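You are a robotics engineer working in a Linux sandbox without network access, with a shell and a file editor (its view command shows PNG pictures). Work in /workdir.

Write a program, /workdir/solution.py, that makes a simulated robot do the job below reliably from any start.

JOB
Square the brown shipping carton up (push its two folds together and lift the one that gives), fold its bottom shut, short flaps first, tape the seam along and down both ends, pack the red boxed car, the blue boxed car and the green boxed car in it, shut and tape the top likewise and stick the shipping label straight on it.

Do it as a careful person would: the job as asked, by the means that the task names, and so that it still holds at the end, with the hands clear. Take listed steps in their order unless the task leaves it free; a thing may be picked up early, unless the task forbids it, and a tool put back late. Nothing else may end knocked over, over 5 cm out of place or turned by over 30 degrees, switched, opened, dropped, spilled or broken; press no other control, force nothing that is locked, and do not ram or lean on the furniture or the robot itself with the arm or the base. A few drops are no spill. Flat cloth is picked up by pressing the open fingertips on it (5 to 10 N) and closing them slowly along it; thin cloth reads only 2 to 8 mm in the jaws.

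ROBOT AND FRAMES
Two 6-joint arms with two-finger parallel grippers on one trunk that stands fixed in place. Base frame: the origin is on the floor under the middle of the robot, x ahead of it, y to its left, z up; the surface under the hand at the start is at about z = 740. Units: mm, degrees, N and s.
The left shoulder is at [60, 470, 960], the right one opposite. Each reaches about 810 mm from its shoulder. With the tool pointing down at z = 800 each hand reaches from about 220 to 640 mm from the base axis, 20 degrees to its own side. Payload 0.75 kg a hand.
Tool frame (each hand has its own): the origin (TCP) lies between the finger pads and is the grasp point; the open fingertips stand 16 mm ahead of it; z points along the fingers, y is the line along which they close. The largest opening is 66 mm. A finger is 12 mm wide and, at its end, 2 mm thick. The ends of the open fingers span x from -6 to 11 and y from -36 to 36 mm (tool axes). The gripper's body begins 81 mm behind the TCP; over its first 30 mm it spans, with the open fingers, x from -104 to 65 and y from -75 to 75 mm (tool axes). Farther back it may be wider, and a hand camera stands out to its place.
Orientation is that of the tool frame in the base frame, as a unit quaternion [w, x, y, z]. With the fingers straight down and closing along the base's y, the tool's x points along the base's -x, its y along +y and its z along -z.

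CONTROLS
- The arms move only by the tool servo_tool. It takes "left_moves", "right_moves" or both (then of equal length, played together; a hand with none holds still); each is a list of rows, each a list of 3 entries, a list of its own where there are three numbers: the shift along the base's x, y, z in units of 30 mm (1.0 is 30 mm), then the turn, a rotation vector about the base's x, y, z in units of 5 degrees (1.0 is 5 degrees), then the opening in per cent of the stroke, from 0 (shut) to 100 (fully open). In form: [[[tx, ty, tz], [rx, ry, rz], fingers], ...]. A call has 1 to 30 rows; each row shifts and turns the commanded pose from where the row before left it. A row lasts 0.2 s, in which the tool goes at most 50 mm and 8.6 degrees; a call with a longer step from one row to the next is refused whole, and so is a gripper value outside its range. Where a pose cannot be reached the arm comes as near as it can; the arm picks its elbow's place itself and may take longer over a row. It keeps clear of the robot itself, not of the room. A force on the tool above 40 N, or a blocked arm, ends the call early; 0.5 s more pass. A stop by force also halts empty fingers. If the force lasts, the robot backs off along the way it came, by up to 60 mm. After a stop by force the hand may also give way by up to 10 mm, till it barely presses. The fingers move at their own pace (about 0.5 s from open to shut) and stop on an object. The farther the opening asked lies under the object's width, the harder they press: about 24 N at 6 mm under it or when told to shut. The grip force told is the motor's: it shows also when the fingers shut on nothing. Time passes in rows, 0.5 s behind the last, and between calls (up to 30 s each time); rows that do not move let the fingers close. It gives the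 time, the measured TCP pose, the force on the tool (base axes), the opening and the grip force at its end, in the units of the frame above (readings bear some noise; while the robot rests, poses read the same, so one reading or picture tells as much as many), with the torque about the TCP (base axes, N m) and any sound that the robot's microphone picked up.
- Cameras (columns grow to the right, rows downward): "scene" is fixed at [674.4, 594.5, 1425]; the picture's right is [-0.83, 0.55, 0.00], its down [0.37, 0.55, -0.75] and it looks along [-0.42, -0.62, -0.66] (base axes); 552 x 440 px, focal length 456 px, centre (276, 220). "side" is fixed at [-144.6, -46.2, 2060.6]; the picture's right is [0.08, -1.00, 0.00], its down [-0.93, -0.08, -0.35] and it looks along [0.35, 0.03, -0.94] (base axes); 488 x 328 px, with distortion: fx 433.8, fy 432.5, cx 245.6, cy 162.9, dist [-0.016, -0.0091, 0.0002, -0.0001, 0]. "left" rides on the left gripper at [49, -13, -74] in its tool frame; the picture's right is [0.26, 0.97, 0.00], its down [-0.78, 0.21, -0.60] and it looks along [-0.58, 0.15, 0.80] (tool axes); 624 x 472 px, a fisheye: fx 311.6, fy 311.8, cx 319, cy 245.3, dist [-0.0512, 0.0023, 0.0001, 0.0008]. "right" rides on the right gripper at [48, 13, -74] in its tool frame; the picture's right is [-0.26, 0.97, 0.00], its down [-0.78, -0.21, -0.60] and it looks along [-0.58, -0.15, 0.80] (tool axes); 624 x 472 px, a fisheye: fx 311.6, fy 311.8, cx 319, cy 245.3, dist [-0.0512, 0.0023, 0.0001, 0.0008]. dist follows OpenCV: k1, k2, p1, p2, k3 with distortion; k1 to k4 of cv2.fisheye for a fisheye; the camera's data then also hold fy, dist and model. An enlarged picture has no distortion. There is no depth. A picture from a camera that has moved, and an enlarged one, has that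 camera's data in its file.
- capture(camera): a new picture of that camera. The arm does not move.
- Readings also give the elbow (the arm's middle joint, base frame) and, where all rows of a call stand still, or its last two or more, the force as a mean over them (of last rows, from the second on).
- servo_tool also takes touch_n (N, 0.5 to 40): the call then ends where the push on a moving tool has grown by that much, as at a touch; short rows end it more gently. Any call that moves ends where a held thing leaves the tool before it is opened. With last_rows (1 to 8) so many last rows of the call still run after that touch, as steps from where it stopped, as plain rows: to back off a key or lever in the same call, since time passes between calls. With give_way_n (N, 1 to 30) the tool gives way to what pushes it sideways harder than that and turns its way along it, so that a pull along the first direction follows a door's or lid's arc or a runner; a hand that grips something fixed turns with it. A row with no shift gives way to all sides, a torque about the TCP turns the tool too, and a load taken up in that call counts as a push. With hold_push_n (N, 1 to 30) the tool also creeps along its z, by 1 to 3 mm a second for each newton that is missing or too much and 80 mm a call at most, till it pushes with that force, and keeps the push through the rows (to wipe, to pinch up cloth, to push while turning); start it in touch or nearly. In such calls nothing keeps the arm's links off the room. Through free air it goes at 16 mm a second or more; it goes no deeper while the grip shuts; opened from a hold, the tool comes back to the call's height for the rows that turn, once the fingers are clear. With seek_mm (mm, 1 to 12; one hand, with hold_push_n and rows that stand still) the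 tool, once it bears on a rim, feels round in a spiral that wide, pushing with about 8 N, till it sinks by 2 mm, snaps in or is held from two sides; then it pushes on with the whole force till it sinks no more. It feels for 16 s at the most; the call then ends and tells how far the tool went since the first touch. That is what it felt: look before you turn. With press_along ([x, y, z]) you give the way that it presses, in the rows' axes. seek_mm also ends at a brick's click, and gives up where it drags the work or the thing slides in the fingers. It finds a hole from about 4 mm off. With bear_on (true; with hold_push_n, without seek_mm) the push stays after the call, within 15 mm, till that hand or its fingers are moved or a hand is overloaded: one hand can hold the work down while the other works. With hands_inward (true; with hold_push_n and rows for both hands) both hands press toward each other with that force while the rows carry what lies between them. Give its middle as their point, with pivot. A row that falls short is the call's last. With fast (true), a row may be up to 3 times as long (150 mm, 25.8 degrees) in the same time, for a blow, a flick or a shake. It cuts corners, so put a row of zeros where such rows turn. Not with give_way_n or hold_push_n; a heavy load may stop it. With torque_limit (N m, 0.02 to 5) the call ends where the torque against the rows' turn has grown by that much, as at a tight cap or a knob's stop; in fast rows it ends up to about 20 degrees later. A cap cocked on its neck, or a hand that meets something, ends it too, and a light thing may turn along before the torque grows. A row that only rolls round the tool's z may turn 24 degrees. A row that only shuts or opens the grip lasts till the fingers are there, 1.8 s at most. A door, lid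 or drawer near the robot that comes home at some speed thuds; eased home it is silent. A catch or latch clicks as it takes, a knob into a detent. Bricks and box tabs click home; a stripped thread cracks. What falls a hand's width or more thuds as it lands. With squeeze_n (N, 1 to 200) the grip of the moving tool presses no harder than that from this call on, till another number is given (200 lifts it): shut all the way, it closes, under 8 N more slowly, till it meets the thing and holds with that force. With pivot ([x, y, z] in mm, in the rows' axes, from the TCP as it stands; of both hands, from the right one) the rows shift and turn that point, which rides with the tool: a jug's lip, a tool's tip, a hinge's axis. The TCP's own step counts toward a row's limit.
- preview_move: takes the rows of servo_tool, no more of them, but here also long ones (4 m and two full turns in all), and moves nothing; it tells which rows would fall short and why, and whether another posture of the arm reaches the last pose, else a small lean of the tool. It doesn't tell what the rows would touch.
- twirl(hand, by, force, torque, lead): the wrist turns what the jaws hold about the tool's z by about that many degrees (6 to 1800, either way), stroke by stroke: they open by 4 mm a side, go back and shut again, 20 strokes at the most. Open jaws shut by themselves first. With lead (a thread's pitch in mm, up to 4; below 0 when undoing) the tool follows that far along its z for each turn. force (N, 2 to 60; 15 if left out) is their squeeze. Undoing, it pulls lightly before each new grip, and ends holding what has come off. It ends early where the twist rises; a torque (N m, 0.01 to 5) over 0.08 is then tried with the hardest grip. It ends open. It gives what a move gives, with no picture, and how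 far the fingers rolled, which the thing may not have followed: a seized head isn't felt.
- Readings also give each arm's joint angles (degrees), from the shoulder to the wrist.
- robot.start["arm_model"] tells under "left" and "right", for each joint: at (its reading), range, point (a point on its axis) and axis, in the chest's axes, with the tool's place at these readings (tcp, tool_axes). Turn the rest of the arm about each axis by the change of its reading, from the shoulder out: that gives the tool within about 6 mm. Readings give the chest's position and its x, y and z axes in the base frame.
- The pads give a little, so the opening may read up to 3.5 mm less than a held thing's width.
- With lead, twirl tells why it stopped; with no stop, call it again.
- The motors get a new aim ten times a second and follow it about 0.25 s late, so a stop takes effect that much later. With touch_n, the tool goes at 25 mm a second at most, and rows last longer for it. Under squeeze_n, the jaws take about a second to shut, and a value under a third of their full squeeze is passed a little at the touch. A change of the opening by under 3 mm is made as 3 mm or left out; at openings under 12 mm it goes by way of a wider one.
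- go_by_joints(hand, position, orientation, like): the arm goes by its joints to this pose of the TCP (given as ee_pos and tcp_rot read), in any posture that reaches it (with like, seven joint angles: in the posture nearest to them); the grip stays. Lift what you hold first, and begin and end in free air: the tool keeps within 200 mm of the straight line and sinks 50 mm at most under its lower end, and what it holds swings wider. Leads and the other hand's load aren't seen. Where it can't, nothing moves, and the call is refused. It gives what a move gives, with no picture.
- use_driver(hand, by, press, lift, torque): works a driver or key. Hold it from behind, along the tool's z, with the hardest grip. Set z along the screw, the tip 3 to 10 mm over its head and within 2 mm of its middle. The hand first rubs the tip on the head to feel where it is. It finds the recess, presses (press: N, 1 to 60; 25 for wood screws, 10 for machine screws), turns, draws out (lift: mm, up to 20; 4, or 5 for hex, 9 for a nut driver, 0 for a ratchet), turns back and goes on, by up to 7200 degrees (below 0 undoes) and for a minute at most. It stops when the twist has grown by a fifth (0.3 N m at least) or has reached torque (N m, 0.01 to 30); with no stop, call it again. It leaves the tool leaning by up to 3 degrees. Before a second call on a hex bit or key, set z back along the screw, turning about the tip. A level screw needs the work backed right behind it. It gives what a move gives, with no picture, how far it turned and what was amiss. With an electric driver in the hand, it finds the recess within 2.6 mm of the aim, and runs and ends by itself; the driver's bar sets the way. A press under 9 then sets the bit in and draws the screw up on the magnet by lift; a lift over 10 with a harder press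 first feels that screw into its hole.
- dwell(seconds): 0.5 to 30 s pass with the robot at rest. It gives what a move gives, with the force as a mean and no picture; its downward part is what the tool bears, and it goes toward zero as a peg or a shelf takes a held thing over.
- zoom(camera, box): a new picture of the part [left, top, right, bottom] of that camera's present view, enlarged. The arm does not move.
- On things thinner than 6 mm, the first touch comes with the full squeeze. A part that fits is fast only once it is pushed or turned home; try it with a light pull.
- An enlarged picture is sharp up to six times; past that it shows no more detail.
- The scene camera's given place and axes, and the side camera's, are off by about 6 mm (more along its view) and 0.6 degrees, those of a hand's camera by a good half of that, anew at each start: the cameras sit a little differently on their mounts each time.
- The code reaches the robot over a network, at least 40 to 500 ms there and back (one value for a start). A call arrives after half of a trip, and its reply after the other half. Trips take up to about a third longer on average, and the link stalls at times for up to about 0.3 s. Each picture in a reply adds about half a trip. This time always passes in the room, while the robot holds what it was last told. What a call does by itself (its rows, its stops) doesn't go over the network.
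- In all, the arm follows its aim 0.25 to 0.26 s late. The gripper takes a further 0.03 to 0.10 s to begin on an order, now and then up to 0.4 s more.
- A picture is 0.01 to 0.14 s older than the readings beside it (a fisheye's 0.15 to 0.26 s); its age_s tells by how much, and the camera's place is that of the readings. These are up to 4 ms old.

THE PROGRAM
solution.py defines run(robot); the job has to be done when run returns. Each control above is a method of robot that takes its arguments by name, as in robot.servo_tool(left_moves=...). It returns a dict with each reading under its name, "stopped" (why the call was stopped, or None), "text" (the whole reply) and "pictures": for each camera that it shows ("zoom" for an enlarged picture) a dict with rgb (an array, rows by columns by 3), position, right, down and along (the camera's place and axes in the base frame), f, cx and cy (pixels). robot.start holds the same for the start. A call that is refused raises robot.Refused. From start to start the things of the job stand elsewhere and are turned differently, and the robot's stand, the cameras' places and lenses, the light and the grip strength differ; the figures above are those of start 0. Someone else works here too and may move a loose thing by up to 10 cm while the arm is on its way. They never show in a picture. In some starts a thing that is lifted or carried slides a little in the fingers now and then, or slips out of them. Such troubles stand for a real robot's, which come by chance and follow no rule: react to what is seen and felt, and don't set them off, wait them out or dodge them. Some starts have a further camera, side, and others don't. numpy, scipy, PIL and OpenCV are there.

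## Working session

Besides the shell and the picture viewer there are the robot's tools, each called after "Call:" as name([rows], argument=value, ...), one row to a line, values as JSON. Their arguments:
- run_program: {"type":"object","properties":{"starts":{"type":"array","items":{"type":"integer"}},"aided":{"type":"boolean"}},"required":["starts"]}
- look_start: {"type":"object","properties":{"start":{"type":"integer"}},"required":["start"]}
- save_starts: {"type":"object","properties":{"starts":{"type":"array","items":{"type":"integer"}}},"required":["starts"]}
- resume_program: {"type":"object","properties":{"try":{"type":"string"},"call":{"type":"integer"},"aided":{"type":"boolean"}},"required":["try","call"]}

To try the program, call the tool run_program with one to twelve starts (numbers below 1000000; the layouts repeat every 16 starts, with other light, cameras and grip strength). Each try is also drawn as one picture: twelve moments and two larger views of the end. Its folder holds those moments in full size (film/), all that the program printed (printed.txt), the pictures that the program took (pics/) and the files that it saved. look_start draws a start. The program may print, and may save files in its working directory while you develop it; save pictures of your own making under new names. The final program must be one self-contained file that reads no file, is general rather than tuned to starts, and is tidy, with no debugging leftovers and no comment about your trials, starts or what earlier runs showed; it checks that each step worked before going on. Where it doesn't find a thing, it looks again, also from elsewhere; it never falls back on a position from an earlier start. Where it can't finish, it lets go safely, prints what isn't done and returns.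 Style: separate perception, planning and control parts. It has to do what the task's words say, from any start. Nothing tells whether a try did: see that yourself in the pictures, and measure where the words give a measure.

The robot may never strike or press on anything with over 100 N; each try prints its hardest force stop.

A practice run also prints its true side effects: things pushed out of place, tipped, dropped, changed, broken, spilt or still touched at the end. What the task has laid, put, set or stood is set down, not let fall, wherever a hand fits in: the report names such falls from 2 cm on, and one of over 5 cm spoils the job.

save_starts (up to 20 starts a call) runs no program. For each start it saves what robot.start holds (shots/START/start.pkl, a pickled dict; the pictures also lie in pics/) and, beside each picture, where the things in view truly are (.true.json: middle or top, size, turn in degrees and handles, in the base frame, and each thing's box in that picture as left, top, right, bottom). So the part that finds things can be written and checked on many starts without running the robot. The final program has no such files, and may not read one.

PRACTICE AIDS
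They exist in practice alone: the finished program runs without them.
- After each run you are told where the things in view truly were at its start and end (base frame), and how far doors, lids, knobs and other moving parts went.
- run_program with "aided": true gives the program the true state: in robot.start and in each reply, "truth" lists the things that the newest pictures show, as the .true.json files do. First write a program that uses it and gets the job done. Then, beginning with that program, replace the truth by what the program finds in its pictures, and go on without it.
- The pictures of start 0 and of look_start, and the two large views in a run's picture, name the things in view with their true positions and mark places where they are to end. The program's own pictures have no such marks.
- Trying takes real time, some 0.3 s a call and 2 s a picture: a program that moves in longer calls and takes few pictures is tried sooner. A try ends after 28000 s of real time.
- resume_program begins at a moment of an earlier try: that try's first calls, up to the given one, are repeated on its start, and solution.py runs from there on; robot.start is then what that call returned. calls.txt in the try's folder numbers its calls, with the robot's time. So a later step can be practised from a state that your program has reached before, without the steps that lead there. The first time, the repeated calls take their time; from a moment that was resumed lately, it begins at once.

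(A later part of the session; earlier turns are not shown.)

```bash
cd /workdir && cat src/p_job.py
```

```text
# ---------------------------------------------------------------- the job

BOTH_HANDS = {"left": 50, "right": 50}
# Two fingertips on one side and one on the other all bear, however the hands are aligned.
THREE_POINTS = {"left": 42, "right": 12}
DRAGGING_HANDS = {"left": 14, "right": 14}
LONG_FLAP_HANDS = {"right": 0, "left": 50}
FOLDING_STATIONS = stations((380, 405, 355, 430), (10, -25, 40, -60), (-108, -96, -120), RIM_ON_FLAPS)
PACKING_STATIONS = (stations((405, 430, 380), (10, 40, -20), (-115, -125), RIM_ON_BOTTOM)
                    + stations((370, 340, 400), (10, 40, -20), (10, 0), RIM_ON_BOTTOM))
TAPING_STATIONS = stations((360, 345, 375, 330, 390), (-35, -55, -15, 5), (-24, -30, -18), RIM_ON_FLAPS)


class Job:
    def __init__(self, robot):
        self.rig = Rig(robot)
        self.watch = Watch(self.rig)
        self.grips = {}
        self.carried = {}
        self.held = None
        self.gun_home = self.gun_stand = None
        self.gun_is_home = True

    def stages(self):
        return [("finding the things", self.watch.survey),
                ("making room", self.make_room),
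                ("squaring the carton up", self.square_up),
                ("folding the bottom's short flaps", self.fold_short_flaps),
                ("folding the bottom's long flaps", self.fold_long_flaps),
                ("taping the bottom", self.tape_bottom),
                ("turning the carton over", self.turn_over),
                *[(f"packing the {name}", partial(self.pack, name)) for name in CARS],
                ("folding the top's short flaps", self.fold_short_flaps),
                ("folding the top's long flaps", self.fold_long_flaps),
                ("taping the top", self.tape_top),
                ("sticking the label on", self.stick_label),
                ("putting the gun back", self.return_gun)]

    # ------------------------------------------------------------ what the stages share

    def attempt(self, act, tries=3):
        """Act, and after trouble get clear and act again."""
        for left in reversed(range(tries)):
            try:
                return act()
            except Trouble:
                if not left:
                    raise
                self.get_clear()

    def achieve(self, act, done, failure):
        """Work on the carton and look at it, till it is as wanted."""
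        for _ in range(3):
            try:
                act()
            except Trouble as trouble:
                failure = str(trouble)
                self.get_clear()
            self.watch.see_carton()
            if done(self.watch.carton):
                return
        raise Trouble(failure)

    def get_clear(self):
        """Open the empty hands, note what has been lost, and draw back."""
        for side, arm in self.rig.arms.items():
            if len(arm.burden) and arm.opening < arm.grip + 2:
                arm.hold()
            if not len(arm.burden) and arm.grip < max(10, arm.opening - 2):
                self.rig.grip(side, arm.opening + 25)
        self.rig.back_off(*SIDES)

    def carton_room(self, carton, *rims):
        return self.rig.clearance([carton_box(carton._replace(rim=rim)) for rim in rims], ("carton",))

    def best_drag(self, start, goal, spots):
        return choose([((spot, lean), abs(lean - 20) / 5) for spot in spots for lean in (20, 10, 32, 45)],
                      lambda way: self.rig.ease(dragging_steps(start, goal, *way), DRAGGING_HANDS, ("carton", "table")))

    def at_carton(self, plan, grips, nose=TIP_MIDDLE):
        """Bring the hands to the start of the steps that plan gives, and see that the carton is still there."""
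        rig, watch = self.rig, self.watch
        for side in grips:
            if not len(rig.arms[side].burden):
                rig.arms[side].nose = nose
        for _ in range(3):
            steps = plan(watch.carton)
            rig.begin(steps, grips)
            views = [rig.look(side) for side in grips if not len(rig.arms[side].burden)]
            if watch.carton_stayed(views or watch.look_from("right", watch.carton.rim.p, 360, 45, toward=-90)):
                return steps
            if not watch.carton_moved():
                break
        steps = plan(watch.carton)
        rig.begin(steps, grips)
        return steps

    def best_grip(self, name, place, grips, opening):
        side = THINGS[name].side
        return choose(grips, lambda grip: self.rig.ease(taking_steps(side, place, grip), {side: opening}, (name, "table")))

    def reach_for(self, name, grips, opening):
        """Put the fingers round a thing, by the best of the grips."""
        rig, watch, side = self.rig, self.watch, THINGS[name].side
        rig.arms[side].hold()
        before = None
        for _ in range(4):
            place = watch.places[name]
            grip, _ = self.best_grip(name, place, grips, opening)
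            if grip is None:
                raise Trouble(f"the {name} is out of reach")
            rig.begin(taking_steps(side, place, grip), {side: opening}, (name, "table"))
            if watch.stayed(name) or before and within(place, before, 5, 3):
                steps = taking_steps(side, watch.places[name], grip)
                rig.perform(steps[:1])
                rig.settle(side, within=1)
                rig.perform(steps[1:2], lag=12)
                rig.settle(side)
                self.grips[name] = grip
                return
            before = place
            watch.find(name)
        raise Trouble(f"the {name} does not stay put")

    def lift(self, name):
        self.watch.forget(name)
        self.carried[THINGS[name].side] = name
        self.rig.perform(taking_steps(THINGS[name].side, self.watch.places[name], self.grips[name])[2:])

    def set_down(self, name, place, opening):
        rig, side = self.rig, THINGS[name].side
        arm, steps = rig.arms[side], setting_steps(side, place, self.grips[name])
        rig.begin(steps, {side: arm.grip}, ("table",), pace=0.7)
        arm.nose = TIP_MIDDLE
        rig.perform([steps[1]._replace(pushes={side: -3 * EZ})])
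        arm.hold()
        rig.move(grips={side: opening}, pushes={side: np.zeros(3)}, rest=2)
        self.watch.note(name, place)
        rig.perform(steps[:1])

    def let_go(self):
        """Put back what the hands hold, and take them clear."""
        self.get_clear()
        for side, name in self.carried.items():
            if len(self.rig.arms[side].burden):
                self.set_down(name, self.watch.places[name], GUN_OPENING if name == "gun" else STROKE)
        self.rig.park(*SIDES)

    # ------------------------------------------------------------ squaring

    def make_room(self):
        """Lay the gun aside if it is where the carton will be worked on."""
        rig, watch = self.rig, self.watch
        for name in CARS:
            watch.find(name)
        watch.find("feeder")
        work = Carton(TAPING_STATIONS[0][0], RIM_ON_FLAPS, np.zeros(4))

        def rate(stand):
            yield 2 * rig.clearance(gun_boxes(stand).values(), ("gun", "carton")) - 10
            yield 2 * rig.clearance(gun_boxes(stand).values(), ("gun", "robot", "feeder")) - 10
            yield min(np.linalg.norm(stand.at(x, 0, 0)[:2] - work.rim.p[:2]) for x in (-157, 0, 150)) - 170
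            room = Room("right", rig.right.errors, hand_balls("right", GUN_OPENING),
                        {**rig.room("right", ("gun", "table")).boxes, "work": carton_box(work)})
            yield room.best_posture(track(taking_steps("right", stand, GUN_GRIPS[0][0]), "right"), rig.right.posture)[1]

        self.gun_home = watch.find("gun")
        stands = [(stand, cost + 10) for stand, cost in stations(
            range(260, 500, 35), range(-440, -290, 35), range(-170, 11, 20), 0, self.gun_home)
            if stand.at(GUN_BALLS[:, :3])[:, 1].min() > -480]
        stand, _ = choose(stands + [(self.gun_home, 0)], rate)
        if stand not in (None, self.gun_home):
            self.gun_stand = stand
            self.attempt(self.take_gun)
            self.lay_gun_down(stand)

    def square_up(self):
        watch = self.watch
        for _ in range(3):
            try:
                self.place_flat_carton()
                self.open_flat_carton()
                watch.see_carton()
                if abs(watch.skew) < 8:
                    return
            except Trouble:
                self.get_clear()
            if not watch.find_flat():
                break
        raise Trouble("it does not stand square")

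    def best_standing(self, flat):
        """Where the carton is best stood up after it has been opened here."""
        def rate(rim):
            first = Pose(np.append(lifting_point(flat)[:2], rim.p[2]), rim.R)
            yield self.carton_room(Carton(rim, RIM_ON_FLAPS, np.zeros(4)), *between(first, rim, 3)[1:])
            yield from self.rig.ease(squaring_steps(flat, rim), THREE_POINTS, ("carton", "table"))
            yield from self.rig.ease(short_flap_steps(rim)[0], BOTH_HANDS)

        return choose(FOLDING_STATIONS, rate)

    def place_flat_carton(self):
        """Drag the flat carton to where both hands fit beside its folds, unless they do where it lies."""
        rig, watch = self.rig, self.watch

        def rate(middle):
            flat = middle @ FLAT_TO_MIDDLE.inv()
            if middle is not here:
                yield 5 + rig.clearance([flat_box(frame @ FLAT_TO_MIDDLE.inv()) for frame in between(here, middle, 5)[1:]],
                                        ("carton",))
            yield from rig.ease(squaring_steps(flat, flat)[:9], THREE_POINTS, ("carton", "table"))
            yield 6 + self.best_standing(flat)[1]
            if middle is not here:
                yield self.best_drag(here, middle, FLAT_SPOTS)[1]

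        for _ in range(3):
            here = watch.flat @ FLAT_TO_MIDDLE
            places = stations(range(320, 470, 30), range(-110, 101, 30), range(-115, -74, 10), here.p[2] - TABLE, here)
            goal, _ = choose([(place, 6 + cost / 2) for place, cost in places] + [(here, 0)], rate, 14)
            if goal in (None, here):
                return
            steps = dragging_steps(here, goal, *self.best_drag(here, goal, FLAT_SPOTS)[0])
            for arm in rig.arms.values():
                arm.nose = BACK_EDGE
            rig.begin(steps, DRAGGING_HANDS, ("carton", "table"))
            if watch.flat_stayed(SIDES):
                rig.perform(steps, lag=40)
                watch.note_flat(goal @ FLAT_TO_MIDDLE.inv())
            if not watch.find_flat():
                raise Trouble("the flat carton is lost")

    def open_flat_carton(self):
        rig, watch = self.rig, self.watch
        flat = watch.flat
        for arm in rig.arms.values():
            arm.nose = CAMERA_EDGE
        station, _ = self.best_standing(flat)
        if station is None:
            raise Trouble("there is no room for it")
        rig.begin(squaring_steps(flat, station), THREE_POINTS, ("carton", "table"))
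        if not watch.flat_stayed(SIDES):
            raise Trouble("the flat carton has moved")
        rig.perform([Step(beside_folds(flat, 6, 25, 25))])
        rig.settle(*SIDES, within=1)
        rig.perform([Step(beside_folds(flat, 6, 2.5, 2.5), None, 30),
                     Step(beside_folds(flat, 6, 2.5, 2.5), {side: -6 * EZ for side in SIDES})])
        left, right = (flat.local(rig.arms[side].tip)[2] for side in SIDES)
        if max(left, right) > 9:
            raise Trouble("a hand came down on it")
        rig.perform([Step(beside_folds(flat, 6, left, right + 4), SLACK)])
        rig.settle(*SIDES, within=0.6)
        rig.perform(opening_steps(flat, left, right + 4), lag=22)
        watch.expect(Carton(station, RIM_ON_FLAPS, np.zeros(4)))
        rig.perform(standing_steps(flat, station))

    # ------------------------------------------------------------ folding

    def best_pinch(self, carton, goal):
        return choose(FLAP_PINCHES, lambda pinch: self.rig.ease(sliding_steps(carton, goal, *pinch), {"right": 45}))

    def station_carton(self, places, rate_work):
        """Slide the carton to the place where the next work is easiest, unless it stands well already."""
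        rig, watch = self.rig, self.watch
        watch.carton = facing(watch.carton, heading(-60))

        def rate(rim):
            carton = watch.carton
            if rim is not carton.rim:
                yield 8 + self.carton_room(carton, *between(carton.rim, rim, 5)[1:])
            yield from rate_work(rim)
            if rim is not carton.rim:
                yield self.best_pinch(carton, rim)[1]

        def best_place():
            lowered = [(Pose(vec(*rim.p[:2], watch.carton.rim.p[2]), rim.R), cost + 9) for rim, cost in places]
            return choose(lowered + [(watch.carton.rim, 0)], rate)[0]

        def slide(goal):
            steps = self.at_carton(
                lambda carton: sliding_steps(carton, goal, *self.best_pinch(carton, goal)[0]), {"right": 45})
            rig.perform(steps[1:2])
            if rig.grip("right", 0) < 0.5:
                raise Trouble("the flap is not between the fingers")
            watch.expect(watch.carton._replace(rim=goal))
            rig.perform(steps[2:-1])
            rig.settle("right", within=2)
            rig.grip("right", 40)
            rig.perform(steps[-1:])

        for _ in range(3):
            place = best_place()
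            if place is None:
                raise Trouble("there is no room for it")
            if place is watch.carton.rim:
                return
            rig.park("left")
            self.achieve(partial(slide, place), lambda carton: within(carton.rim, place, 40, 15), "it does not slide")

    def fold_short_flaps(self):
        rig, watch = self.rig, self.watch

        def fold():
            steps = self.at_carton(lambda carton: short_flap_steps(carton.rim, min(0, *carton.flaps[::2]))[0], BOTH_HANDS)
            rig.perform(steps[:-1])
            rig.perform(steps[-1:], lag=14)
            rig.dwell(10)
            rig.perform(short_flap_steps(watch.carton.rim)[1])
            watch.expect(with_flaps(watch.carton, False, 80))

        self.station_carton(FOLDING_STATIONS, lambda rim: rig.ease(short_flap_steps(rim)[0], BOTH_HANDS))
        self.achieve(fold, lambda carton: min(carton.flaps[::2]) > 75, "a short flap stays up")

    def fold_long_flaps(self):
        rig, watch = self.rig, self.watch

        def rate(rim):
            with_gun = np.concatenate([hand_balls("right", 22), placed(HANGING_GUN, GUN_BALLS)])
            stroke = track(gun_steps(rim, HANGING_GUN, WHOLE_STROKE), "right")
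            yield rig.best_posture("right", stroke, ("carton", "gun"), with_gun)[1]
            yield from rig.ease(sum(long_flap_steps(rim, -20)[:2], []), LONG_FLAP_HANDS)
            room = Room("right", rig.right.errors, hand_balls("right", GUN_OPENING),
                        {"carton": carton_box(watch.carton._replace(rim=rim, flaps=np.full(4, 50)))})
< truncated lines 325-333 >
...()) @ rim.y < -3:
                    break
            _, shut, away = long_flap_steps(rim)
            rig.perform(shut, lag=20)
            rig.dwell(8)
            rig.perform(away)
            watch.expect(with_flaps(watch.carton, True, 53))

        self.station_carton(TAPING_STATIONS, rate)
        self.achieve(fold, lambda carton: min(carton.flaps[1::2]) > 35, "a long flap stays up")

    # ------------------------------------------------------------ taping

    def tape_bottom(self):
        self.tape()
        self.lay_gun_down(self.gun_stand or self.gun_home)

    def tape_top(self):
        self.tape()
        home, room = self.best_home(self.watch.carton)
        self.lay_gun_down(home if room > 6 else self.gun_stand or self.gun_home)

    def return_gun(self):
        if not self.gun_is_home:
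            self.attempt(self.take_gun)
            self.lay_gun_down(self.best_home(self.watch.carton)[0] or self.gun_home)
        self.rig.park(*SIDES)

    def lay_gun_down(self, place):
        self.set_down("gun", place, GUN_OPENING)
        self.gun_is_home = place is not self.gun_stand

    def best_home(self, carton):
        """The place, within a hand's breadth of where the gun lay at first, at which it is easiest to set down."""
        rig, home = self.rig, self.gun_home
        room = Room("right", rig.right.errors, hand_balls("right", GUN_OPENING),
                    {**rig.room("right", ("table",)).boxes, "carton": carton_box(carton)})
        places = [(home.shifted(shift * heading(way)).turned(EZ, swing), shift / 4 + abs(swing) / 3)
                  for shift, way in [(0, 0)] + list(product((15, 30), range(0, 360, 60))) for swing in (0, -9, 9, -18, 18)]
        return choose(places, lambda place: [
            room.best_posture(track(setting_steps("right", place, self.grips["gun"]), "right"), rig.right.posture)[1],
            2 * room.block_gaps(placed(place, GUN_BALLS)).min()])

    def tape(self):
        def lay():
            if not len(self.rig.right.burden):
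                self.attempt(self.take_gun)
            self.run_tape()

        self.achieve(lay, lambda carton: min(carton.flaps[1::2]) > 80 and self.watch.taped(), "the tape does not hold")

    def hold_gun(self, held):
        self.held = held
        self.rig.right.hold(placed(held, GUN_BALLS), (0.25, held.at(10, 10, 25)), held.at(ROLLER))

    def take_gun(self):
        self.reach_for("gun", GUN_GRIPS, GUN_OPENING)
        if self.gun_is_home:
            self.gun_home, self.gun_is_home = self.watch.places["gun"], False
        if not 17 < self.rig.grip("right", 0) < 36:
            raise Trouble("the gun's handle is not between the fingers")
        self.hold_gun(HANGING_GUN)
        self.lift("gun")
        if not 17 < self.rig.right.opening < 27:
            self.set_down("gun", self.watch.places["gun"], GUN_OPENING)
            raise Trouble("the gun sits askew between the fingers")

    def run_tape(self):
        """Lay one strip: up the far end, along the seam and down the near end, the left hand holding the flaps."""
        rig, watch = self.rig, self.watch
        self.at_carton(lambda carton: one_hand("left", [over_both_flaps(carton.rim, h) for h in (65, 3)]), {"left": 54})
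        rim = watch.carton.rim
        rig.perform(one_hand("left", [over_both_flaps(rim, 3)], -19 * EZ, 30))
        watch.expect(with_flaps(watch.carton, True, 90))

        def roll(strokes, left=None):
            rig.perform(gun_steps(rim, self.held, strokes, left), lag=38)

        rig.begin(gun_steps(rim, self.held, WHOLE_STROKE), {"right": 0}, pace=0.7)
        held = watch.in_hand("right", GUN, self.held, PINCH, (3, 0, 4, 0, 6, 2), [rig.look(side) for side in SIDES])
        self.hold_gun(held or self.held)
        roll(BEFORE_WALL[:1])
        rig.settle("right")
        rig.sounds = ""
        roll(BEFORE_WALL[1:])
        roll(UP_WALL[:-1], 2 * rim.x - 22 * EZ)
        roll(UP_WALL[-1:], -19 * EZ)
        if "rip" not in rig.sounds:
            raise Trouble("the tape does not catch")
        swung = np.degrees((rim.local(rig.right.tip)[0] - ON_WALL) / np.linalg.norm((ROLLER - PINCH)[:2]))
        self.hold_gun(self.held @ Pose(PINCH, rot_z(-swung)) @ Pose(-PINCH))
        roll(ONTO_TOP)

        rig.perform(one_hand("left", [rig.left.aim.advanced(-60)], np.zeros(3), 120))
        rig.begin(one_hand("left", [behind_the_gun(rim, 60).shifted(50 * rim.y), behind_the_gun(rim, 3)]), {"left": 0})
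        roll(ALONG_TOP)
        rig.perform(one_hand("left", [behind_the_gun(rim, 30)], speed=100))
        rig.settle("left")
        rig.perform(one_hand("left", [behind_the_gun(rim, 3)], -16 * EZ, 30))
        roll(TO_THE_EDGE, -19 * EZ)
        roll(DOWN_WALL, -2 * rim.x - 22 * EZ)
        roll(TEAR_OFF, -19 * EZ)
        rig.perform(one_hand("left", [rig.left.aim.advanced(-60)], np.zeros(3), 120))
        rig.begin(one_hand("right", [(watch.places["gun"] @ GUN_GRIP).shifted(0, 0, 190)]), {"right": 0}, pace=0.7)

    # ------------------------------------------------------------ turning over

    def turn_over(self):
        rig, watch = self.rig, self.watch
        rim = watch.carton.rim
        body = set_on_table(Pose(rim.p, rim.R @ rot_y(180)))
        watch.expect(open_carton(body))
        watch.former = None

        def rate(way):
            (lying, *first), (upright, *second) = turning_over(body, *way)
            yield 8 + self.carton_room(watch.carton, lying @ BODY_TO_RIM, upright @ BODY_TO_RIM)
            yield from rig.ease(quarter_turn(body, lying, *first), THREE_POINTS)
            yield from rig.ease(quarter_turn(lying, upright, *second), THREE_POINTS)

        def roll(goal, *press):
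            steps = self.at_carton(lambda carton: quarter_turn(carton.rim @ BODY_TO_RIM.inv(), goal, *press), THREE_POINTS)
            watch.expect(open_carton(goal))
            rig.perform(steps)

        def spread():
            rig.perform(self.at_carton(lambda carton: spreading_steps(carton.rim), BOTH_HANDS, BACK_EDGE))
            watch.expect(with_flaps(watch.carton, True, -20))

        way, _ = choose([((station, sense), cost) for sense in (1, -1)
                         for station, cost in stations((385, 365, 405), (-15, -45, 15), (-8, -20, 6), 0)], rate)
        if way is None:
            raise Trouble("there is no room for it")
        for goal, *press in turning_over(body, *way):
            self.achieve(partial(roll, goal, *press), lambda carton: carton.rim.z @ goal.z > 0.9, "it does not roll")
        watch.carton = facing(watch.carton, heading(-60))
        self.achieve(spread, lambda carton: max(carton.flaps[1::2]) < -8, "its flaps do not spread")
        rig.park("right")

    # ------------------------------------------------------------ packing

    def pack(self, name):
        for _ in range(5):
            try:
                self.pack_car(name)
            except Trouble:
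                self.let_go()
            if self.watch.in_carton(name):
                return
        raise Trouble("it does not get into the carton")

    def take_car(self, name, grips):
        """Pick a car up; returns its frame in the tool's, and its size as it lies."""
        rig, arm = self.rig, self.rig.left
        self.reach_for(name, grips, STROKE)
        width = rig.grip("left", 34)
        if not 38 < width < 55:
            raise Trouble(f"the {name} is not between the fingers")
        size = CAR if width > 46 else CAR[[0, 2, 1]]
        held = self.grips[name].level.inv() @ Pose((0, 0, (size[2] - CAR[2]) / 2))
        arm.hold(Box(held, size).balls(), (0.06, held.p))
        self.lift(name)
        return held, size

    def shift_car(self, name):
        """Move a car to where the hand can take it as it must for packing."""
        rig, here = self.rig, self.watch.places[name]

        def rate(place):
            yield rig.clearance([Box(place, CAR)], ()) - 12
            yield from rig.ease(setting_steps("left", place, self.grips[name]), {"left": STROKE}, ("table",))
            yield self.best_grip(name, place, PACKING_GRIPS, STROKE)[1]

        self.take_car(name, SHIFTING_GRIPS)
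        places = stations(range(300, 580, 45), range(190, 430, 45), yaw_of(here.x) + np.arange(-90, 91, 30),
                          CAR[2] / 2, here)
        self.set_down(name, choose([(place, cost / 3) for place, cost in places], rate)[0] or here, STROKE)

    def pack_car(self, name):
        rig, watch, number = self.rig, self.watch, list(CARS).index(name)

        def rate(rim):
            for later in range(number, 3):
                yield from rig.ease(packing_steps(watch.carton._replace(rim=rim), CAR, later, PACKING_GRIPS[0][0].level.inv()),
                                    {"left": STROKE}, ("carton", "table"))

        self.station_carton(PACKING_STATIONS, rate)
        rig.park("right")
        if self.best_grip(name, watch.find(name), PACKING_GRIPS, STROKE)[1] < 3:
            self.shift_car(name)
        self.stow_car(name, number, *self.take_car(name, PACKING_GRIPS))

    def stow_car(self, name, number, held, size):
        rig, watch, arm = self.rig, self.watch, self.rig.left
        inward = held @ Pose(R=rot_z(0 if held.x[0] > 0 else 180))

        def check_hold():
            seen = watch.in_hand("left", car_shape(CARS[name], size), inward, inward.local(vec(0, 0, 6)),
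                                 (4, 0, 3, 0, 12, 0), [rig.look("left")])
            if seen is None or not within(seen, inward, 12, 8):
                raise Trouble(f"the {name} slips in the fingers")

        check_hold()
        steps = self.at_carton(lambda carton: packing_steps(carton, size, number, inward), {"left": arm.grip})
        rig.perform(steps[1:2])
        rig.settle("left")
        check_hold()
        rig.perform(steps[2:], lag=20)
        arm.hold()
        rig.grip("left", STROKE if number < 2 else arm.opening + 7)
        rig.perform(one_hand("left", [arm.aim.advanced(-25), steps[0].hands["left"]], speed=90))

    # ------------------------------------------------------------ the label

    def best_labelling(self, rim):
        """The hand's slant and the side of its camera with which the label is best taken and laid."""
        def rate(way):
            yield from self.rig.ease(laying_steps(label_seat(rim), label_hand(0, *way).inv()), {"right": 14})
            yield self.best_grip("feeder", self.watch.places["feeder"], label_grips(*way), 22)[1]

        return choose([((slant, camera), abs(slant) / 8) for slant in range(-12, 43, 6) for camera in (1, -1)], rate)

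    def place_shut_carton(self):
        """Drag the carton to where it can be labelled and is clear of the gun's place, unless it stands so."""
        rig, watch = self.rig, self.watch

        def rate(rim):
            here = watch.carton.rim
            if rim is not here:
                yield 8 + self.carton_room(watch.carton, *between(here, rim, 4)[1:])
            if not self.gun_is_home:
                yield self.best_home(watch.carton._replace(rim=rim))[1]
            yield self.best_labelling(rim)[1]
            if rim is not here:
                yield self.best_drag(here, rim, TOP_SPOTS)[1]

        def plan(goal, carton):
            way, _ = self.best_drag(carton.rim, goal, TOP_SPOTS)
            if way is None:
                raise Trouble("it is out of reach")
            return dragging_steps(carton.rim.advanced(2), goal.advanced(2), *way)

        def drag(goal):
            steps = self.at_carton(partial(plan, goal), DRAGGING_HANDS, BACK_EDGE)
            watch.expect(watch.carton._replace(rim=goal))
            rig.perform(steps, lag=40)

        for _ in range(3):
            places = stations((360, 330, 400), (60, 20, 100, 140), (-55, -40, -70), RIM_ON_BOTTOM)
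            goal, _ = choose([(rim, cost + 12) for rim, cost in places] + [(watch.carton.rim, 0)], rate)
            if goal in (None, watch.carton.rim):
                return
            self.achieve(partial(drag, goal), lambda carton: True, "it does not slide")

    def stick_label(self):
        rig, watch = self.rig, self.watch
        self.place_shut_carton()
        held = self.attempt(self.take_label)
        rim = watch.carton.rim
        seat = label_seat(rim)
        laying = laying_steps(seat, held)
        rig.perform(laying[:2])
        rig.settle("right", within=1)
        rig.perform(laying[2:])
        rig.right.hold()

        rig.begin(one_hand("left", [on_label(rim, DABS[0], 50), on_label(rim, DABS[-1], 0)]), {"left": 44})
        rig.perform(dabbing_steps(rim, DABS[0])[:-1])
        rig.grip("right", 14)
        rig.perform(leaving_steps(seat, laying[-1].hands["right"]))
        rig.park("right")
        rig.perform(dabbing_steps(rim, DABS[0])[-1:] + [step for along in DABS[1:] for step in dabbing_steps(rim, along)])
        rig.perform(one_hand("left", [on_label(rim, DABS[-1], 70)]))
        straight = watch.label_lies(seat)
        rig.park("left")
        if not straight:
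            raise Trouble("it is not seen to lie straight")

    def take_label(self):
        """Bring the label from the feeder to above its seat; returns its frame in the tool's."""
        rig, watch = self.rig, self.watch
        way, _ = self.best_labelling(watch.carton.rim)
        if way is None:
            raise Trouble("it is out of reach")
        held = label_hand(0, *way).inv()
        if not len(rig.right.burden):
            rig.park("left")
            watch.find("feeder")
            self.reach_for("feeder", label_grips(*way), 22)
            rig.grip("right", 0)
            rig.perform([taking_steps("right", watch.places["feeder"], self.grips["feeder"])[2]._replace(speed=40)])
            rig.right.hold(placed(held, LABEL_BALLS))
        for _ in range(3):
            seat = label_seat(watch.carton.rim)
            rig.begin(laying_steps(seat, held), {"right": 0}, pace=0.6)
            views = watch.look_from("left", seat.at(0, 0, 30), 270, 65)
            seen = watch.in_hand("right", LABEL, drooping(held), LABEL_PINCH, (3, 3, 0, 6, 0, 3), views)
            if watch.carton_stayed(views) or not watch.carton_moved():
                break
        if seen is None:
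            rig.right.hold()
            raise Trouble("it is not between the fingers")
        slip = held.inv() @ seen
        twist = yaw_of(slip.x)
        return held @ Pose(slip.at(LABEL_PINCH), rot_z(twist * ramp(abs(twist), 3, 9))) @ Pose(-LABEL_PINCH)


def run(robot):
    job = Job(robot)
    stages = job.stages()
    for number, (name, stage) in enumerate(stages):
        try:
            stage()
        except (Trouble, robot.Refused) as trouble:
            print(f"Gave up {name}: {trouble}. Not done: " + "; ".join(name for name, _ in stages[number:]))
            try:
                job.let_go()
            except (Trouble, robot.Refused) as further:
                print(f"The hands are not clear: {further}")
            return
    print("The carton is packed, taped and labelled.")
```

```bash
cd /workdir && cat src/h_plan.py
```

```text
# ---------------------------------------------------------------- planning: steps and obstacles

# A step: where each hand goes, the force with which it then pushes, and the speed.
Step = namedtuple("Step", "hands pushes speed", defaults=[None, 40.0])
# A grip: the tool before a thing, at it, and once the pads have set the thing square to them; all in the thing's frame.
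Grip = namedtuple("Grip", "before at level")
CAMERA_EDGE, TIP_MIDDLE, BACK_EDGE = vec(9, 0, 17), vec(3.2, 0, 17), vec(-2.5, 0, 17)
SLACK = {side: np.zeros(3) for side in SIDES}


def reaching(point, R, nose=TIP_MIDDLE):
    """The tool pose with these axes that has its nose at a point."""
    return Pose(point - R @ nose, R)


def track(steps, side):
    return [step.hands[side] for step in steps if side in step.hands]


def one_hand(side, poses, push=None, speed=60.0):
    return [Step({side: pose}, None if push is None else {side: push}, speed) for pose in poses]


def taking_steps(side, place, grip):
    """Up to a thing, round it and up with it."""
    return one_hand(side, [place @ grip.before, place @ grip.at, (place @ grip.level).shifted(0, 0, 100)])


def setting_steps(side, place, grip):
    pose = place @ grip.level
    return one_hand(side, [pose.shifted(0, 0, 100), pose], speed=40)


def choose(options, rate, enough=20.0):
    """Of (option, cost) pairs, the option whose least rating, less its cost, is greatest; and that rating."""
    def worth(rating):
        return min(rating, 2 * rating - 6)

    best, most = (None, -np.inf), -80.0
    for option, cost in sorted(options, key=lambda pair: pair[1]):
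        least, ratings = enough, iter(rate(option))
        while worth(least) - cost > most:
            rating = next(ratings, None)
            if rating is None:
                best, most = (option, least), worth(least) - cost
            else:
                least = min(least, rating)
    return best


def stations(xs, ys, yaws, height, usual=None):
    """Level frames to choose from, with a cost for straying from the usual one, or from the first."""
    frames = [Pose((x, y, TABLE + height), rot_z(yaw)) for x in xs for y in ys for yaw in yaws]
    return [(frame, vec(*frame.gap(usual or frames[0])) @ (1 / 25, 1 / 6)) for frame in frames]


def between(start, goal, count):
    return [start.toward(goal, share) for share in np.linspace(0, 1, count)]


def facing(carton, direction):
    """The same carton, with the seam counted from the end that suits a direction."""
    if carton.rim.x @ direction >= 0:
        return carton
    return Carton(carton.rim @ Pose(R=rot_z(180)), carton.depth, np.roll(carton.flaps, 2))


def with_flaps(carton, long, angle):
    return carton._replace(flaps=np.where(np.arange(4) % 2 == long, angle, carton.flaps))


def carton_box(carton):
    """A block round the carton and its flaps."""
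    angles = np.radians(carton.flaps)
    out = 74 * np.maximum(-np.sin(angles), 0) + np.tile(HALF_WALLS + 1.5, 2)
    return Box.between(carton.rim, (-out[2], -out[3], -carton.depth), (out[0], out[1], 3 + 71 * np.cos(angles).max()))


def flat_box(flat):
    return Box.between(flat, (-LONG / 2, -127, 0), (LONG / 2 + SHORT, 127, 13))


def car_boxes(car):
    return {"box": Box(car, CAR)}


def gun_boxes(gun):
    return {"handle": Box.between(gun, (-157, -11, 0), (-20, 11, 45)),
            "roll": Box.between(gun, (-20, -30, 0), (88, 79, 58)),
            "nose": Box.between(gun, (80, -50, 0), (152, 15, 58))}


def feeder_boxes(label):
    return {"body": Box.between(label, (-60, -36, -75), (60, 84, 0)),
            "label": Box.between(label, (-38, -57, -2), (38, -36, 0))}


def leaflet_boxes(leaflet):
    board = leaflet.turned(leaflet.x, -np.degrees(np.arctan2(*LEAFLET_TOP[1:])))
    return {"board": Box.between(board, (-215, -5, -40), (215, 110, 300)),
            "foot": Box.between(leaflet, (-215, 10, 0), (215, 200, 30))}


def dragging_steps(start, goal, spot, lean):
    """Both hands press on a level face, at a spot and opposite it, and drag the face's frame to a goal."""
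    spots = {side: SIDE[side] * spot for side in SIDES}
    path = [fold_hands(frame.at(spots["left"]), frame.at(spots["right"]), np.cross(EZ, frame.R @ unit(spot)), lean, lean,
                       BACK_EDGE) for frame in between(start, goal, 4)]
    ways = {side: goal.at(spots[side]) - start.at(spots[side]) for side in SIDES}
    pressing = {side: -5 * EZ for side in SIDES}
    dragging = {side: 2.5 * way / max(np.linalg.norm(way), 15) - 5 * EZ for side, way in ways.items()}
    above = [{side: pose.shifted(0, 0, 45) for side, pose in hands.items()} for hands in (path[0], path[-1])]
    return [Step(above[0], SLACK), Step(path[0], SLACK), Step(path[0], pressing), Step(path[0], dragging),
            *[Step(hands, dragging) for hands in path[1:]], Step(path[-1], pressing), Step(path[-1], SLACK), Step(above[1])]


# ---------------------------------------------------------------- planning: squaring

DIAGONAL, FOLD_LEAN, ON_FOLD = 36.0, 12.0, -25.0
FLAT_TO_MIDDLE = Pose((SHORT / 2, 0, 9))
FLAT_SPOTS = [vec(120, 0, 0), vec(90, 0, 0), vec(105, -40, 0), vec(105, 40, 0)]


def fold_span(angle):
    """The distance between the two outer folds once the walls have opened by an angle."""
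    return np.sqrt(LONG ** 2 + SHORT ** 2 + 2 * LONG * SHORT * np.cos(np.radians(angle)))


def fold_hands(left, right, fold, left_lean, right_lean, nose=CAMERA_EDGE):
    """Both hands, fingertips spread along the folds, leaning away from each other."""
    across = unit(right - left)
    down = np.cross(fold, across)
    return {"left": reaching(left, axes_zx(turn(fold, -left_lean) @ down, across), nose),
            "right": reaching(right, axes_zx(turn(fold, right_lean) @ down, -across), nose)}


def beside_folds(flat, gap, left_height, right_height):
    return fold_hands(flat.at(-LONG / 2 - gap, ON_FOLD, left_height),
                      flat.at(LONG / 2 + SHORT + gap, ON_FOLD, right_height), flat.y, FOLD_LEAN, FOLD_LEAN)


def opening_steps(flat, left_height=2.0, right_height=6.0):
    """Push the two folds together and lift the right one, which gives."""
    left, right = flat.at(-LONG / 2, ON_FOLD, left_height), flat.at(LONG / 2 + SHORT, ON_FOLD, right_height)
    steps = [Step(beside_folds(flat, -2, left_height, right_height), None, 15),
             Step(beside_folds(flat, 0, left_height, right_height),
                  {"left": 11 * flat.x - EZ, "right": -11 * flat.x})]
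    for angle, force in ((8, 15), (16, 14.5), (25, 12), (35, 8)):
        right = left + LONG * flat.x + turn(flat.y, -angle) @ flat.x * SHORT
        push = force * unit(right - left)
        steps.append(Step(fold_hands(left, right, flat.y, FOLD_LEAN - 0.2 * angle, FOLD_LEAN),
                          {"left": push - EZ, "right": 0.5 * EZ - push}, 30))
    return steps


def lifting_point(flat):
    return flat.at(60, ON_FOLD, 0)


# The walls' angle, the squeeze, the hands' height and lean, how far they have tipped the carton, and their share of the way.
STANDING = [(45, 6, 60, 25, 0, 0), (50, 5.5, 110, 42, 0, 0.1), (52, 5.5, 160, 52, 0, 0.3), (54, 5.5, 190, 52, 30, 0.6),
            (56, 5.2, 195, 52, 60, 0.85), (58, 5, 175, 52, 90, 1), (62, 4.8, 153, 52, 90, 1), (90, 3.7, 153, 52, 90, 1),
            (110, 3.4, 153, 55, 90, 1), (124, 3.2, 153, 58, 90, 1), (135, 3.2, 153, 58, 90, 1), (115, 2, 153, 55, 90, 1),
            (102, 1, 152, 52, 90, 1), (92, 0, 151, 52, 90, 1), (50, 0, 155, 52, 90, 1)]


def standing_steps(flat, station):
    """Lift the opening carton, turn its bottom up, stand it down, and bend it past square so that it stays."""
    first, steps = lifting_point(flat), []
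    swing = wrap(yaw_of(station.x) + DIAGONAL - yaw_of(flat.x))
    for angle, force, height, lean, tip, share in STANDING:
        middle = np.append((first + share * (station.p - first))[:2], TABLE + height)
        across = rot_z(share * swing) @ flat.x
        half, fold = across * fold_span(angle) / 2, turn(across, -tip) @ np.cross(EZ, across)
        steps.append(Step(fold_hands(middle - half, middle + half, fold, lean, lean),
                          {"left": force * across + 0.5 * EZ, "right": 0.5 * EZ - force * across}, 55))
    return steps


def squaring_steps(flat, station):
    return [Step(beside_folds(flat, 6, 50, 50))] + opening_steps(flat) + standing_steps(flat, station)


# ---------------------------------------------------------------- planning: flaps

class Flap:
    """One flap, by its crease and the level direction that leads out of the carton there."""

    def __init__(self, rim, number):
        self.out, self.crease = rim.R @ heading(90 * number), rim.at(CREASES[number])
        self.along = np.cross(EZ, self.out)

    def inward(self, angle):
        """The direction in which the flap is pushed shut."""
        return turn(self.along, -angle) @ -self.out

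    def face(self, angle, radius):
        """A point on the outer face."""
        return self.crease + turn(self.along, -angle) @ EZ * radius - 1.9 * self.inward(angle)

    def hand(self, angle, radius, lean, camera_out=False):
        """The pose in which a hand that leans outward has its fingertips on the flap."""
        R = axes_zx(turn(self.along, lean) @ -EZ, (EZ - self.out) * (-1 if camera_out else 1))
        rocked = 5.8 * abs(np.sin(np.radians(90 - angle - lean)))
        return reaching(self.face(angle, radius), rot_z(20) @ R if camera_out else R).advanced(-rocked)


def folding_steps(rim, long, strokes, speed=40.0):
    """Both hands fold two facing flaps; a stroke is an angle, a radius, the hands' lean and a force."""
    flaps = {"left": Flap(rim, 1 if long else 2), "right": Flap(rim, 3 if long else 0)}
    return [Step({side: flap.hand(angle, radius, lean, long and side == "right") for side, flap in flaps.items()},
                 {side: force * flap.inward(angle) for side, flap in flaps.items()}, speed)
            for angle, radius, lean, force in strokes]


def short_flap_steps(rim, angle=0.0):
    """Fold the short flaps well past shut, so that they stay down; and come away."""
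    away = folding_steps(rim, False, [(100, 31, 29, 4), (50, 40, 29, 0)], 60)
    away.append(Step({side: pose.advanced(-70) for side, pose in away[-1].hands.items()}, SLACK, 120))
    return folding_steps(rim, False, [(angle - 16, 55, 80, 0), (angle, 55, 80, 0), (8, 55, 76, 5), (20, 55, 66, 5),
                                      (40, 53, 48, 5), (65, 46, 32, 5.5), (92, 33, 29, 7.5), (114, 30, 29, 9),
                                      (138, 29, 28, 11)]), away


def long_flap_steps(rim, angle=0.0):
    """Bring the long flaps to where they bear on the short ones; shut them from there; and come away."""
    away = folding_steps(rim, True, [(50, 55, 50, 0), (25, 70, 50, 0)], 60)
    away.append(Step({side: pose.advanced(-40) for side, pose in away[-1].hands.items()}, SLACK, 100))
    return (folding_steps(rim, True, [(angle - 18, 60, 80, 0), (angle, 60, 80, 0), (angle / 2 + 2, 60, 80, 4),
                                      (8, 60, 78, 5), (17, 60, 72, 7), (21, 60, 70, 11), (24, 60, 70, 14)], 20),
            folding_steps(rim, True, [(35, 60, 58, 8), (50, 58, 52, 7), (70, 55, 50, 7), (90, 50, 50, 8)], 30), away)


def spreading_steps(rim):
    """Bend both long flaps outward from inside."""
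    flaps = {"left": Flap(rim, 1), "right": Flap(rim, 3)}
    return [Step({side: reaching(flap.face(angle, radius) + (3.8 + gap) * flap.inward(angle),
                                 axes_zx(turn(flap.along, lean) @ -EZ, -flap.out), BACK_EDGE)
                  for side, flap in flaps.items()},
                 {side: -force * flap.inward(angle) for side, flap in flaps.items()})
            for angle, radius, lean, gap, force in ((0, 92, 14, 20, 0), (0, 58, 14, 20, 0), (8, 58, 14, 0, 0),
                                                    (0, 58, 14, 0, 5), (-20, 58, 16, 0, 6), (-45, 58, 25, 0, 6),
                                                    (-15, 60, 14, 12, 0), (-10, 100, 14, 10, 0))]


FLAP_PINCHES = [((lean, camera), abs(lean - 12) / 6) for lean in (0, 12, 24) for camera in (1, -1)]


def sliding_steps(carton, goal, lean, camera):
    """The right hand pinches the near long flap and slides the carton to a goal, from and to free air."""
    flap, angle = Flap(carton.rim, 3), carton.flaps[3]
    up = turn(flap.along, -angle) @ EZ
    grip = reaching(flap.crease + up * 48, axes_zx(turn(flap.inward(angle), lean) @ -up, camera * carton.rim.x))
    path = [rim @ carton.rim.inv() @ grip for rim in between(carton.rim, goal, 5)]
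    return one_hand("right", [grip.advanced(-50)] + path + [path[-1].advanced(-50)])


# ---------------------------------------------------------------- planning: turning the carton over
#
# The body is a frame in the middle between the walls, x along the seam and z toward the end that is still open.

BODY_TO_RIM = Pose((0, 0, 53.3))
BODY_CORNERS = np.array([(x, y, z) for x in (-HALF_WALLS[0], HALF_WALLS[0]) for y in (-HALF_WALLS[1], HALF_WALLS[1])
                         for z in (-55.2, 126.4)])


def set_on_table(body, height=0.0):
    return body.shifted(0, 0, TABLE + height - body.at(BODY_CORNERS)[:, 2].min())


def open_carton(body):
    return Carton(body @ BODY_TO_RIM, RIM_ON_BOTTOM, np.zeros(4))


def quarter_turn(body, goal, spot, last_lean):
    """Both hands press the long walls at one spot and roll the carton over by a right angle."""
    camera, steps = goal.R.T @ -EZ, []
    rolling = [(share, 20, 0, 8, 70) for share in np.linspace(0, 1, 7)]
    for share, height, gap, force, speed in [(0, 0, 25, 0, 40), (0, 0, 0, 0, 40), (0, 0, 0, 8, 40), *rolling,
                                             (1, -2, 0, 7, 30), (1, -2, 0, 0, 30), (1, 5, 25, 0, 40)]:
        R = body.toward(goal, share).R
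        carried = set_on_table(Pose((1 - share) * body.at(spot) + share * goal.at(spot) - R @ spot, R), height)
        lean, hands, pushes = last_lean * max(0.0, 4 * share - 3), {}, {}
        for side in SIDES:
            inward = SIDE[side] * np.sign(body.y[1]) * carried.y
            hands[side] = reaching(carried.at(spot) - inward * (HALF_WALLS[1] + gap + 0.1 * lean),
                                   axes_zx(turn(np.cross(EZ, inward), lean) @ inward, R @ camera))
            pushes[side] = force * inward + 0.6 * EZ * (height > 10)
        steps.append(Step(hands, pushes, speed))
    return steps


def turning_over(body, station, sense):
    """The body on its side and on its bottom at the station, each with the spot that is pressed and the lean."""
    axis = station.y * np.sign(station.y @ body.y)
    down = np.column_stack([np.cross(axis, -EZ), axis, -EZ])
    lying, upright = (set_on_table(Pose(station.p, turn(station.y, sense * angle) @ down)) for angle in (90, 180))
    along = 45 * np.sign(lying.x[2])
    return (lying, vec(along, 0, -21), 0), (upright, vec(along, 0, 37), 12)


# ---------------------------------------------------------------- planning: taping

ROLLER, ROLLER_RADIUS, PINCH = vec(138, -37, 29), 12.5, vec(-41, 0, 20)
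ON_WALL, ON_TOP = HALF_WALLS[0] + ROLLER_RADIUS, 1.9 + ROLLER_RADIUS
GUN_BALLS = np.concatenate([
    Box.between(Pose(), (-157, -11, 14), (-27, 11, 44)).balls(), Box.between(Pose(), (-5, -15, 0), (75, 65, 58)).balls(30),
    [(*(vec(34, 25, z) + 39 * heading(a)), 15) for a in range(0, 360, 30) for z in (14, 44)],
    [(x, y, z, r) for x, y, r in ((138, -37, 12.5), (126, -15, 10), (103, -5, 14)) for z in (10, 29, 48)]])
GUN_GRIP = reaching(vec(-35, 0, 13), axes_zx(rot_y(-35) @ -EZ, EX))
# Once lifted, the gun's nose sinks between the pads.
HANGING_GUN = GUN_GRIP.inv() @ Pose(PINCH, rot_y(19)) @ Pose(-PINCH)
GUN_OPENING = 50
GUN_GRIPS = [(Grip(at.shifted(turn(EX, roll) @ EZ * 60), at, GUN_GRIP), abs(roll) / 1.5)
             for roll in (0, -9, 9, -18, 18, -27, 27)
             for at in [GUN_GRIP.turned(EX, roll, vec(0, 0, 25)).shifted(0, 0, max(0, abs(roll) - 18) / 3)]]


def gun_steps(rim, held, strokes, left=None):
    """A stroke gives the roller's place along the seam and over the rim, the gun's slope, and the push."""
    steps = []
    for along, height, slope, ahead, up in strokes:
        R = axes_zx(-rim.y, turn(rim.y, slope) @ rim.x)
        gun = Pose(rim.at(along, 0, height) - R @ ROLLER, R)
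        pushes = {"right": up * EZ - ahead * rim.x, **({} if left is None else {"left": left})}
        steps.append(Step({"right": gun @ held.inv()}, pushes, 25))
    return steps


BEFORE_WALL = [(140, -10, 97, 0, 0), (132, -46, 99, 0, 0)]
UP_WALL = [(ON_WALL, -46, 99, 7, 0), (ON_WALL, -25, 96, 7, 2), (ON_WALL, -4, 93, 7, 2), (ON_WALL, -1, 92, 2.5, 2)]
ONTO_TOP = [(ON_WALL, 0, 90, 2.5, 2), (115, 10, 88, 2, 2), (110, 18, 86, 2, 2), (93, 18, 84, 2, 1),
            (93, ON_TOP, 82, 1.5, -9), (45, ON_TOP, 78, 1.5, -10), (45, ON_TOP, 78, 0.5, -10)]
ALONG_TOP = [(-20, ON_TOP, 56, 1.2, -10)]
TO_THE_EDGE = [(-82, ON_TOP, 45, 1, -9), (-100, ON_TOP, 42, 1, -5), (-112, 11, 40, 1, -4), (-122, 2, 38, 1, -3),
               (-124, -8, 37, 1, -2)]
DOWN_WALL = [(-ON_WALL, -8, 37, -7, -2), (-ON_WALL, -40, 37, -7, -2)]
TEAR_OFF = [(-121, -40, 40, 0, 0), (-150, -15, 47, 0, 0), (-160, 25, 62, 0, 0), (-166, 62, 68, 0, 0)]
WHOLE_STROKE = BEFORE_WALL + UP_WALL + ONTO_TOP + ALONG_TOP + TO_THE_EDGE + DOWN_WALL + TEAR_OFF


def over_both_flaps(rim, height, along=-55.0, across=0.0, lean=18.0):
    """The left hand, fingertips spread across the seam."""
    return reaching(rim.at(along, across, height), axes_zx(turn(rim.y, -lean) @ -EZ, -rim.x))


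def behind_the_gun(rim, height):
    """The left hand, shut, on the far flap beside the tape."""
    return reaching(rim.at(50, 55, height), axes_zx(turn(rim.R @ heading(210), 22) @ -EZ, -rim.y))


# ---------------------------------------------------------------- planning: packing
#
# A car's frame lies in the middle of its box, x along it. The hand takes it by one end and leans over the other,
# which keeps the hand's body between the flaps.

FLOOR = TABLE + 7.6
BERTHS = ((61.0, 31.0), (-61.0, -31.0), (0.0, 0.0))


def car_grips(holds, rolls):
    """Grips from either end; a hold is a place along the car and the hand's lean along it."""
    grips = []
    for end, (along, lean), roll in product((0, 180), holds, rolls):
        level = Pose(R=rot_z(end)) @ reaching(vec(along, 0, CAR[2] / 2 - 19), axes_zx(rot_y(lean) @ -EZ, EX))
        at = level.turned(EX, roll, about=10 * EZ)
        grips.append((Grip(at.advanced(-60), at, level), abs(roll) / 1.5 + abs(lean) / 15))
    return grips


PACKING_GRIPS = car_grips([(-38, 28)], (0, -12, 12))
SHIFTING_GRIPS = car_grips([(0, 0), (10, 25), (-10, -25), (35, 45), (-35, -40)], (0, -18, 18))


def berth(rim, size, number, height):
    """Where a car is let go: across the carton, and at its ends rolled so that the hand leans to the middle."""
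    along, roll = BERTHS[number]
    R = turn(rim.y, -roll) @ rim.R @ rot_z(90)
    return Pose(vec(*rim.at(along, 0, 0)[:2], FLOOR + height + np.abs(R[2]) @ size / 2), R)


def packing_steps(carton, size, number, held):
    """Over the carton, inside it, and down; the last car stops short so that the fingers open above the others."""
    rim = facing(carton, heading(45)).rim
    return one_hand("left", [berth(rim, size, number, height) @ held.inv() for height in (195, 70, 9 * (number == 2))])


# ---------------------------------------------------------------- planning: the label

LABEL_BALLS = Box.between(Pose(), (-38, -57, -24), (38, 57, 2)).balls()
LABEL_PINCH, LABEL_DROOP, LABEL_ACROSS = vec(0, -43, 0), 14.0, -31.0
TOP_SPOTS = [vec(72, -48, 0), vec(82, -20, 0)]
DABS = (-30, -48, -12, 4, 20, 35, 49)


def label_hand(pitch, slant, camera):
    """The hand at the label's free end, dipping by pitch and turned by slant in the plane of its pads."""
    plane = turn(EX, -pitch)
    return reaching(LABEL_PINCH, axes_zy(plane @ heading(90 - slant), -camera * plane[:, 2]))


def label_grips(slant, camera):
    poses = {pitch: label_hand(pitch, slant, camera) for pitch in (33, 27, 37, 41, 46)}
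    return [(Grip(pose.shifted(0, -32, 0), pose, pose), abs(pitch - 33) / 4) for pitch, pose in poses.items()]


def drooping(label):
    return label @ Pose(LABEL_PINCH, turn(EX, -LABEL_DROOP)) @ Pose(-LABEL_PINCH)


def label_seat(rim):
    """Where the label goes: lengthwise on one long flap, between the seam and the edge."""
    return rim @ Pose((0, LABEL_ACROSS, 2.2), rot_z(90))


def laying_steps(seat, held, pitch=17.0):
    """The hanging far edge touches first; the hand then sinks and draws back, which unrolls the label."""
    touch, poses = 100 * np.sin(np.radians(pitch + LABEL_DROOP)), []
    for height in (touch + 45, touch + 12, 0.8 * touch, 0.5 * touch, 12):
        pinch = seat.at(0, 57 - np.sqrt(100 ** 2 - min(height, touch) ** 2), height)
        R = turn(seat.x, -pitch) @ seat.R
        poses.append(Pose(pinch - R @ LABEL_PINCH, R) @ held.inv())
    return one_hand("right", poses, speed=30)


def leaving_steps(seat, hand):
    """Draw the open fingers off the label's end."""
    away = hand.shifted(-43 * seat.y)
    return one_hand("right", [away], speed=25) + one_hand("right", [away.shifted(0, 0, 50)])


def on_label(rim, along, height):
    return over_both_flaps(rim, 2.2 + height, along, LABEL_ACROSS, 25.0)


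def dabbing_steps(rim, along):
    """The left hand presses the label down at one place, and lifts."""
    above, on = on_label(rim, along, 18), on_label(rim, along, 0)
    return one_hand("left", [above, on], np.zeros(3), 50) + one_hand("left", [on], -8 * EZ) + one_hand("left", [above], np.zeros(3))
```

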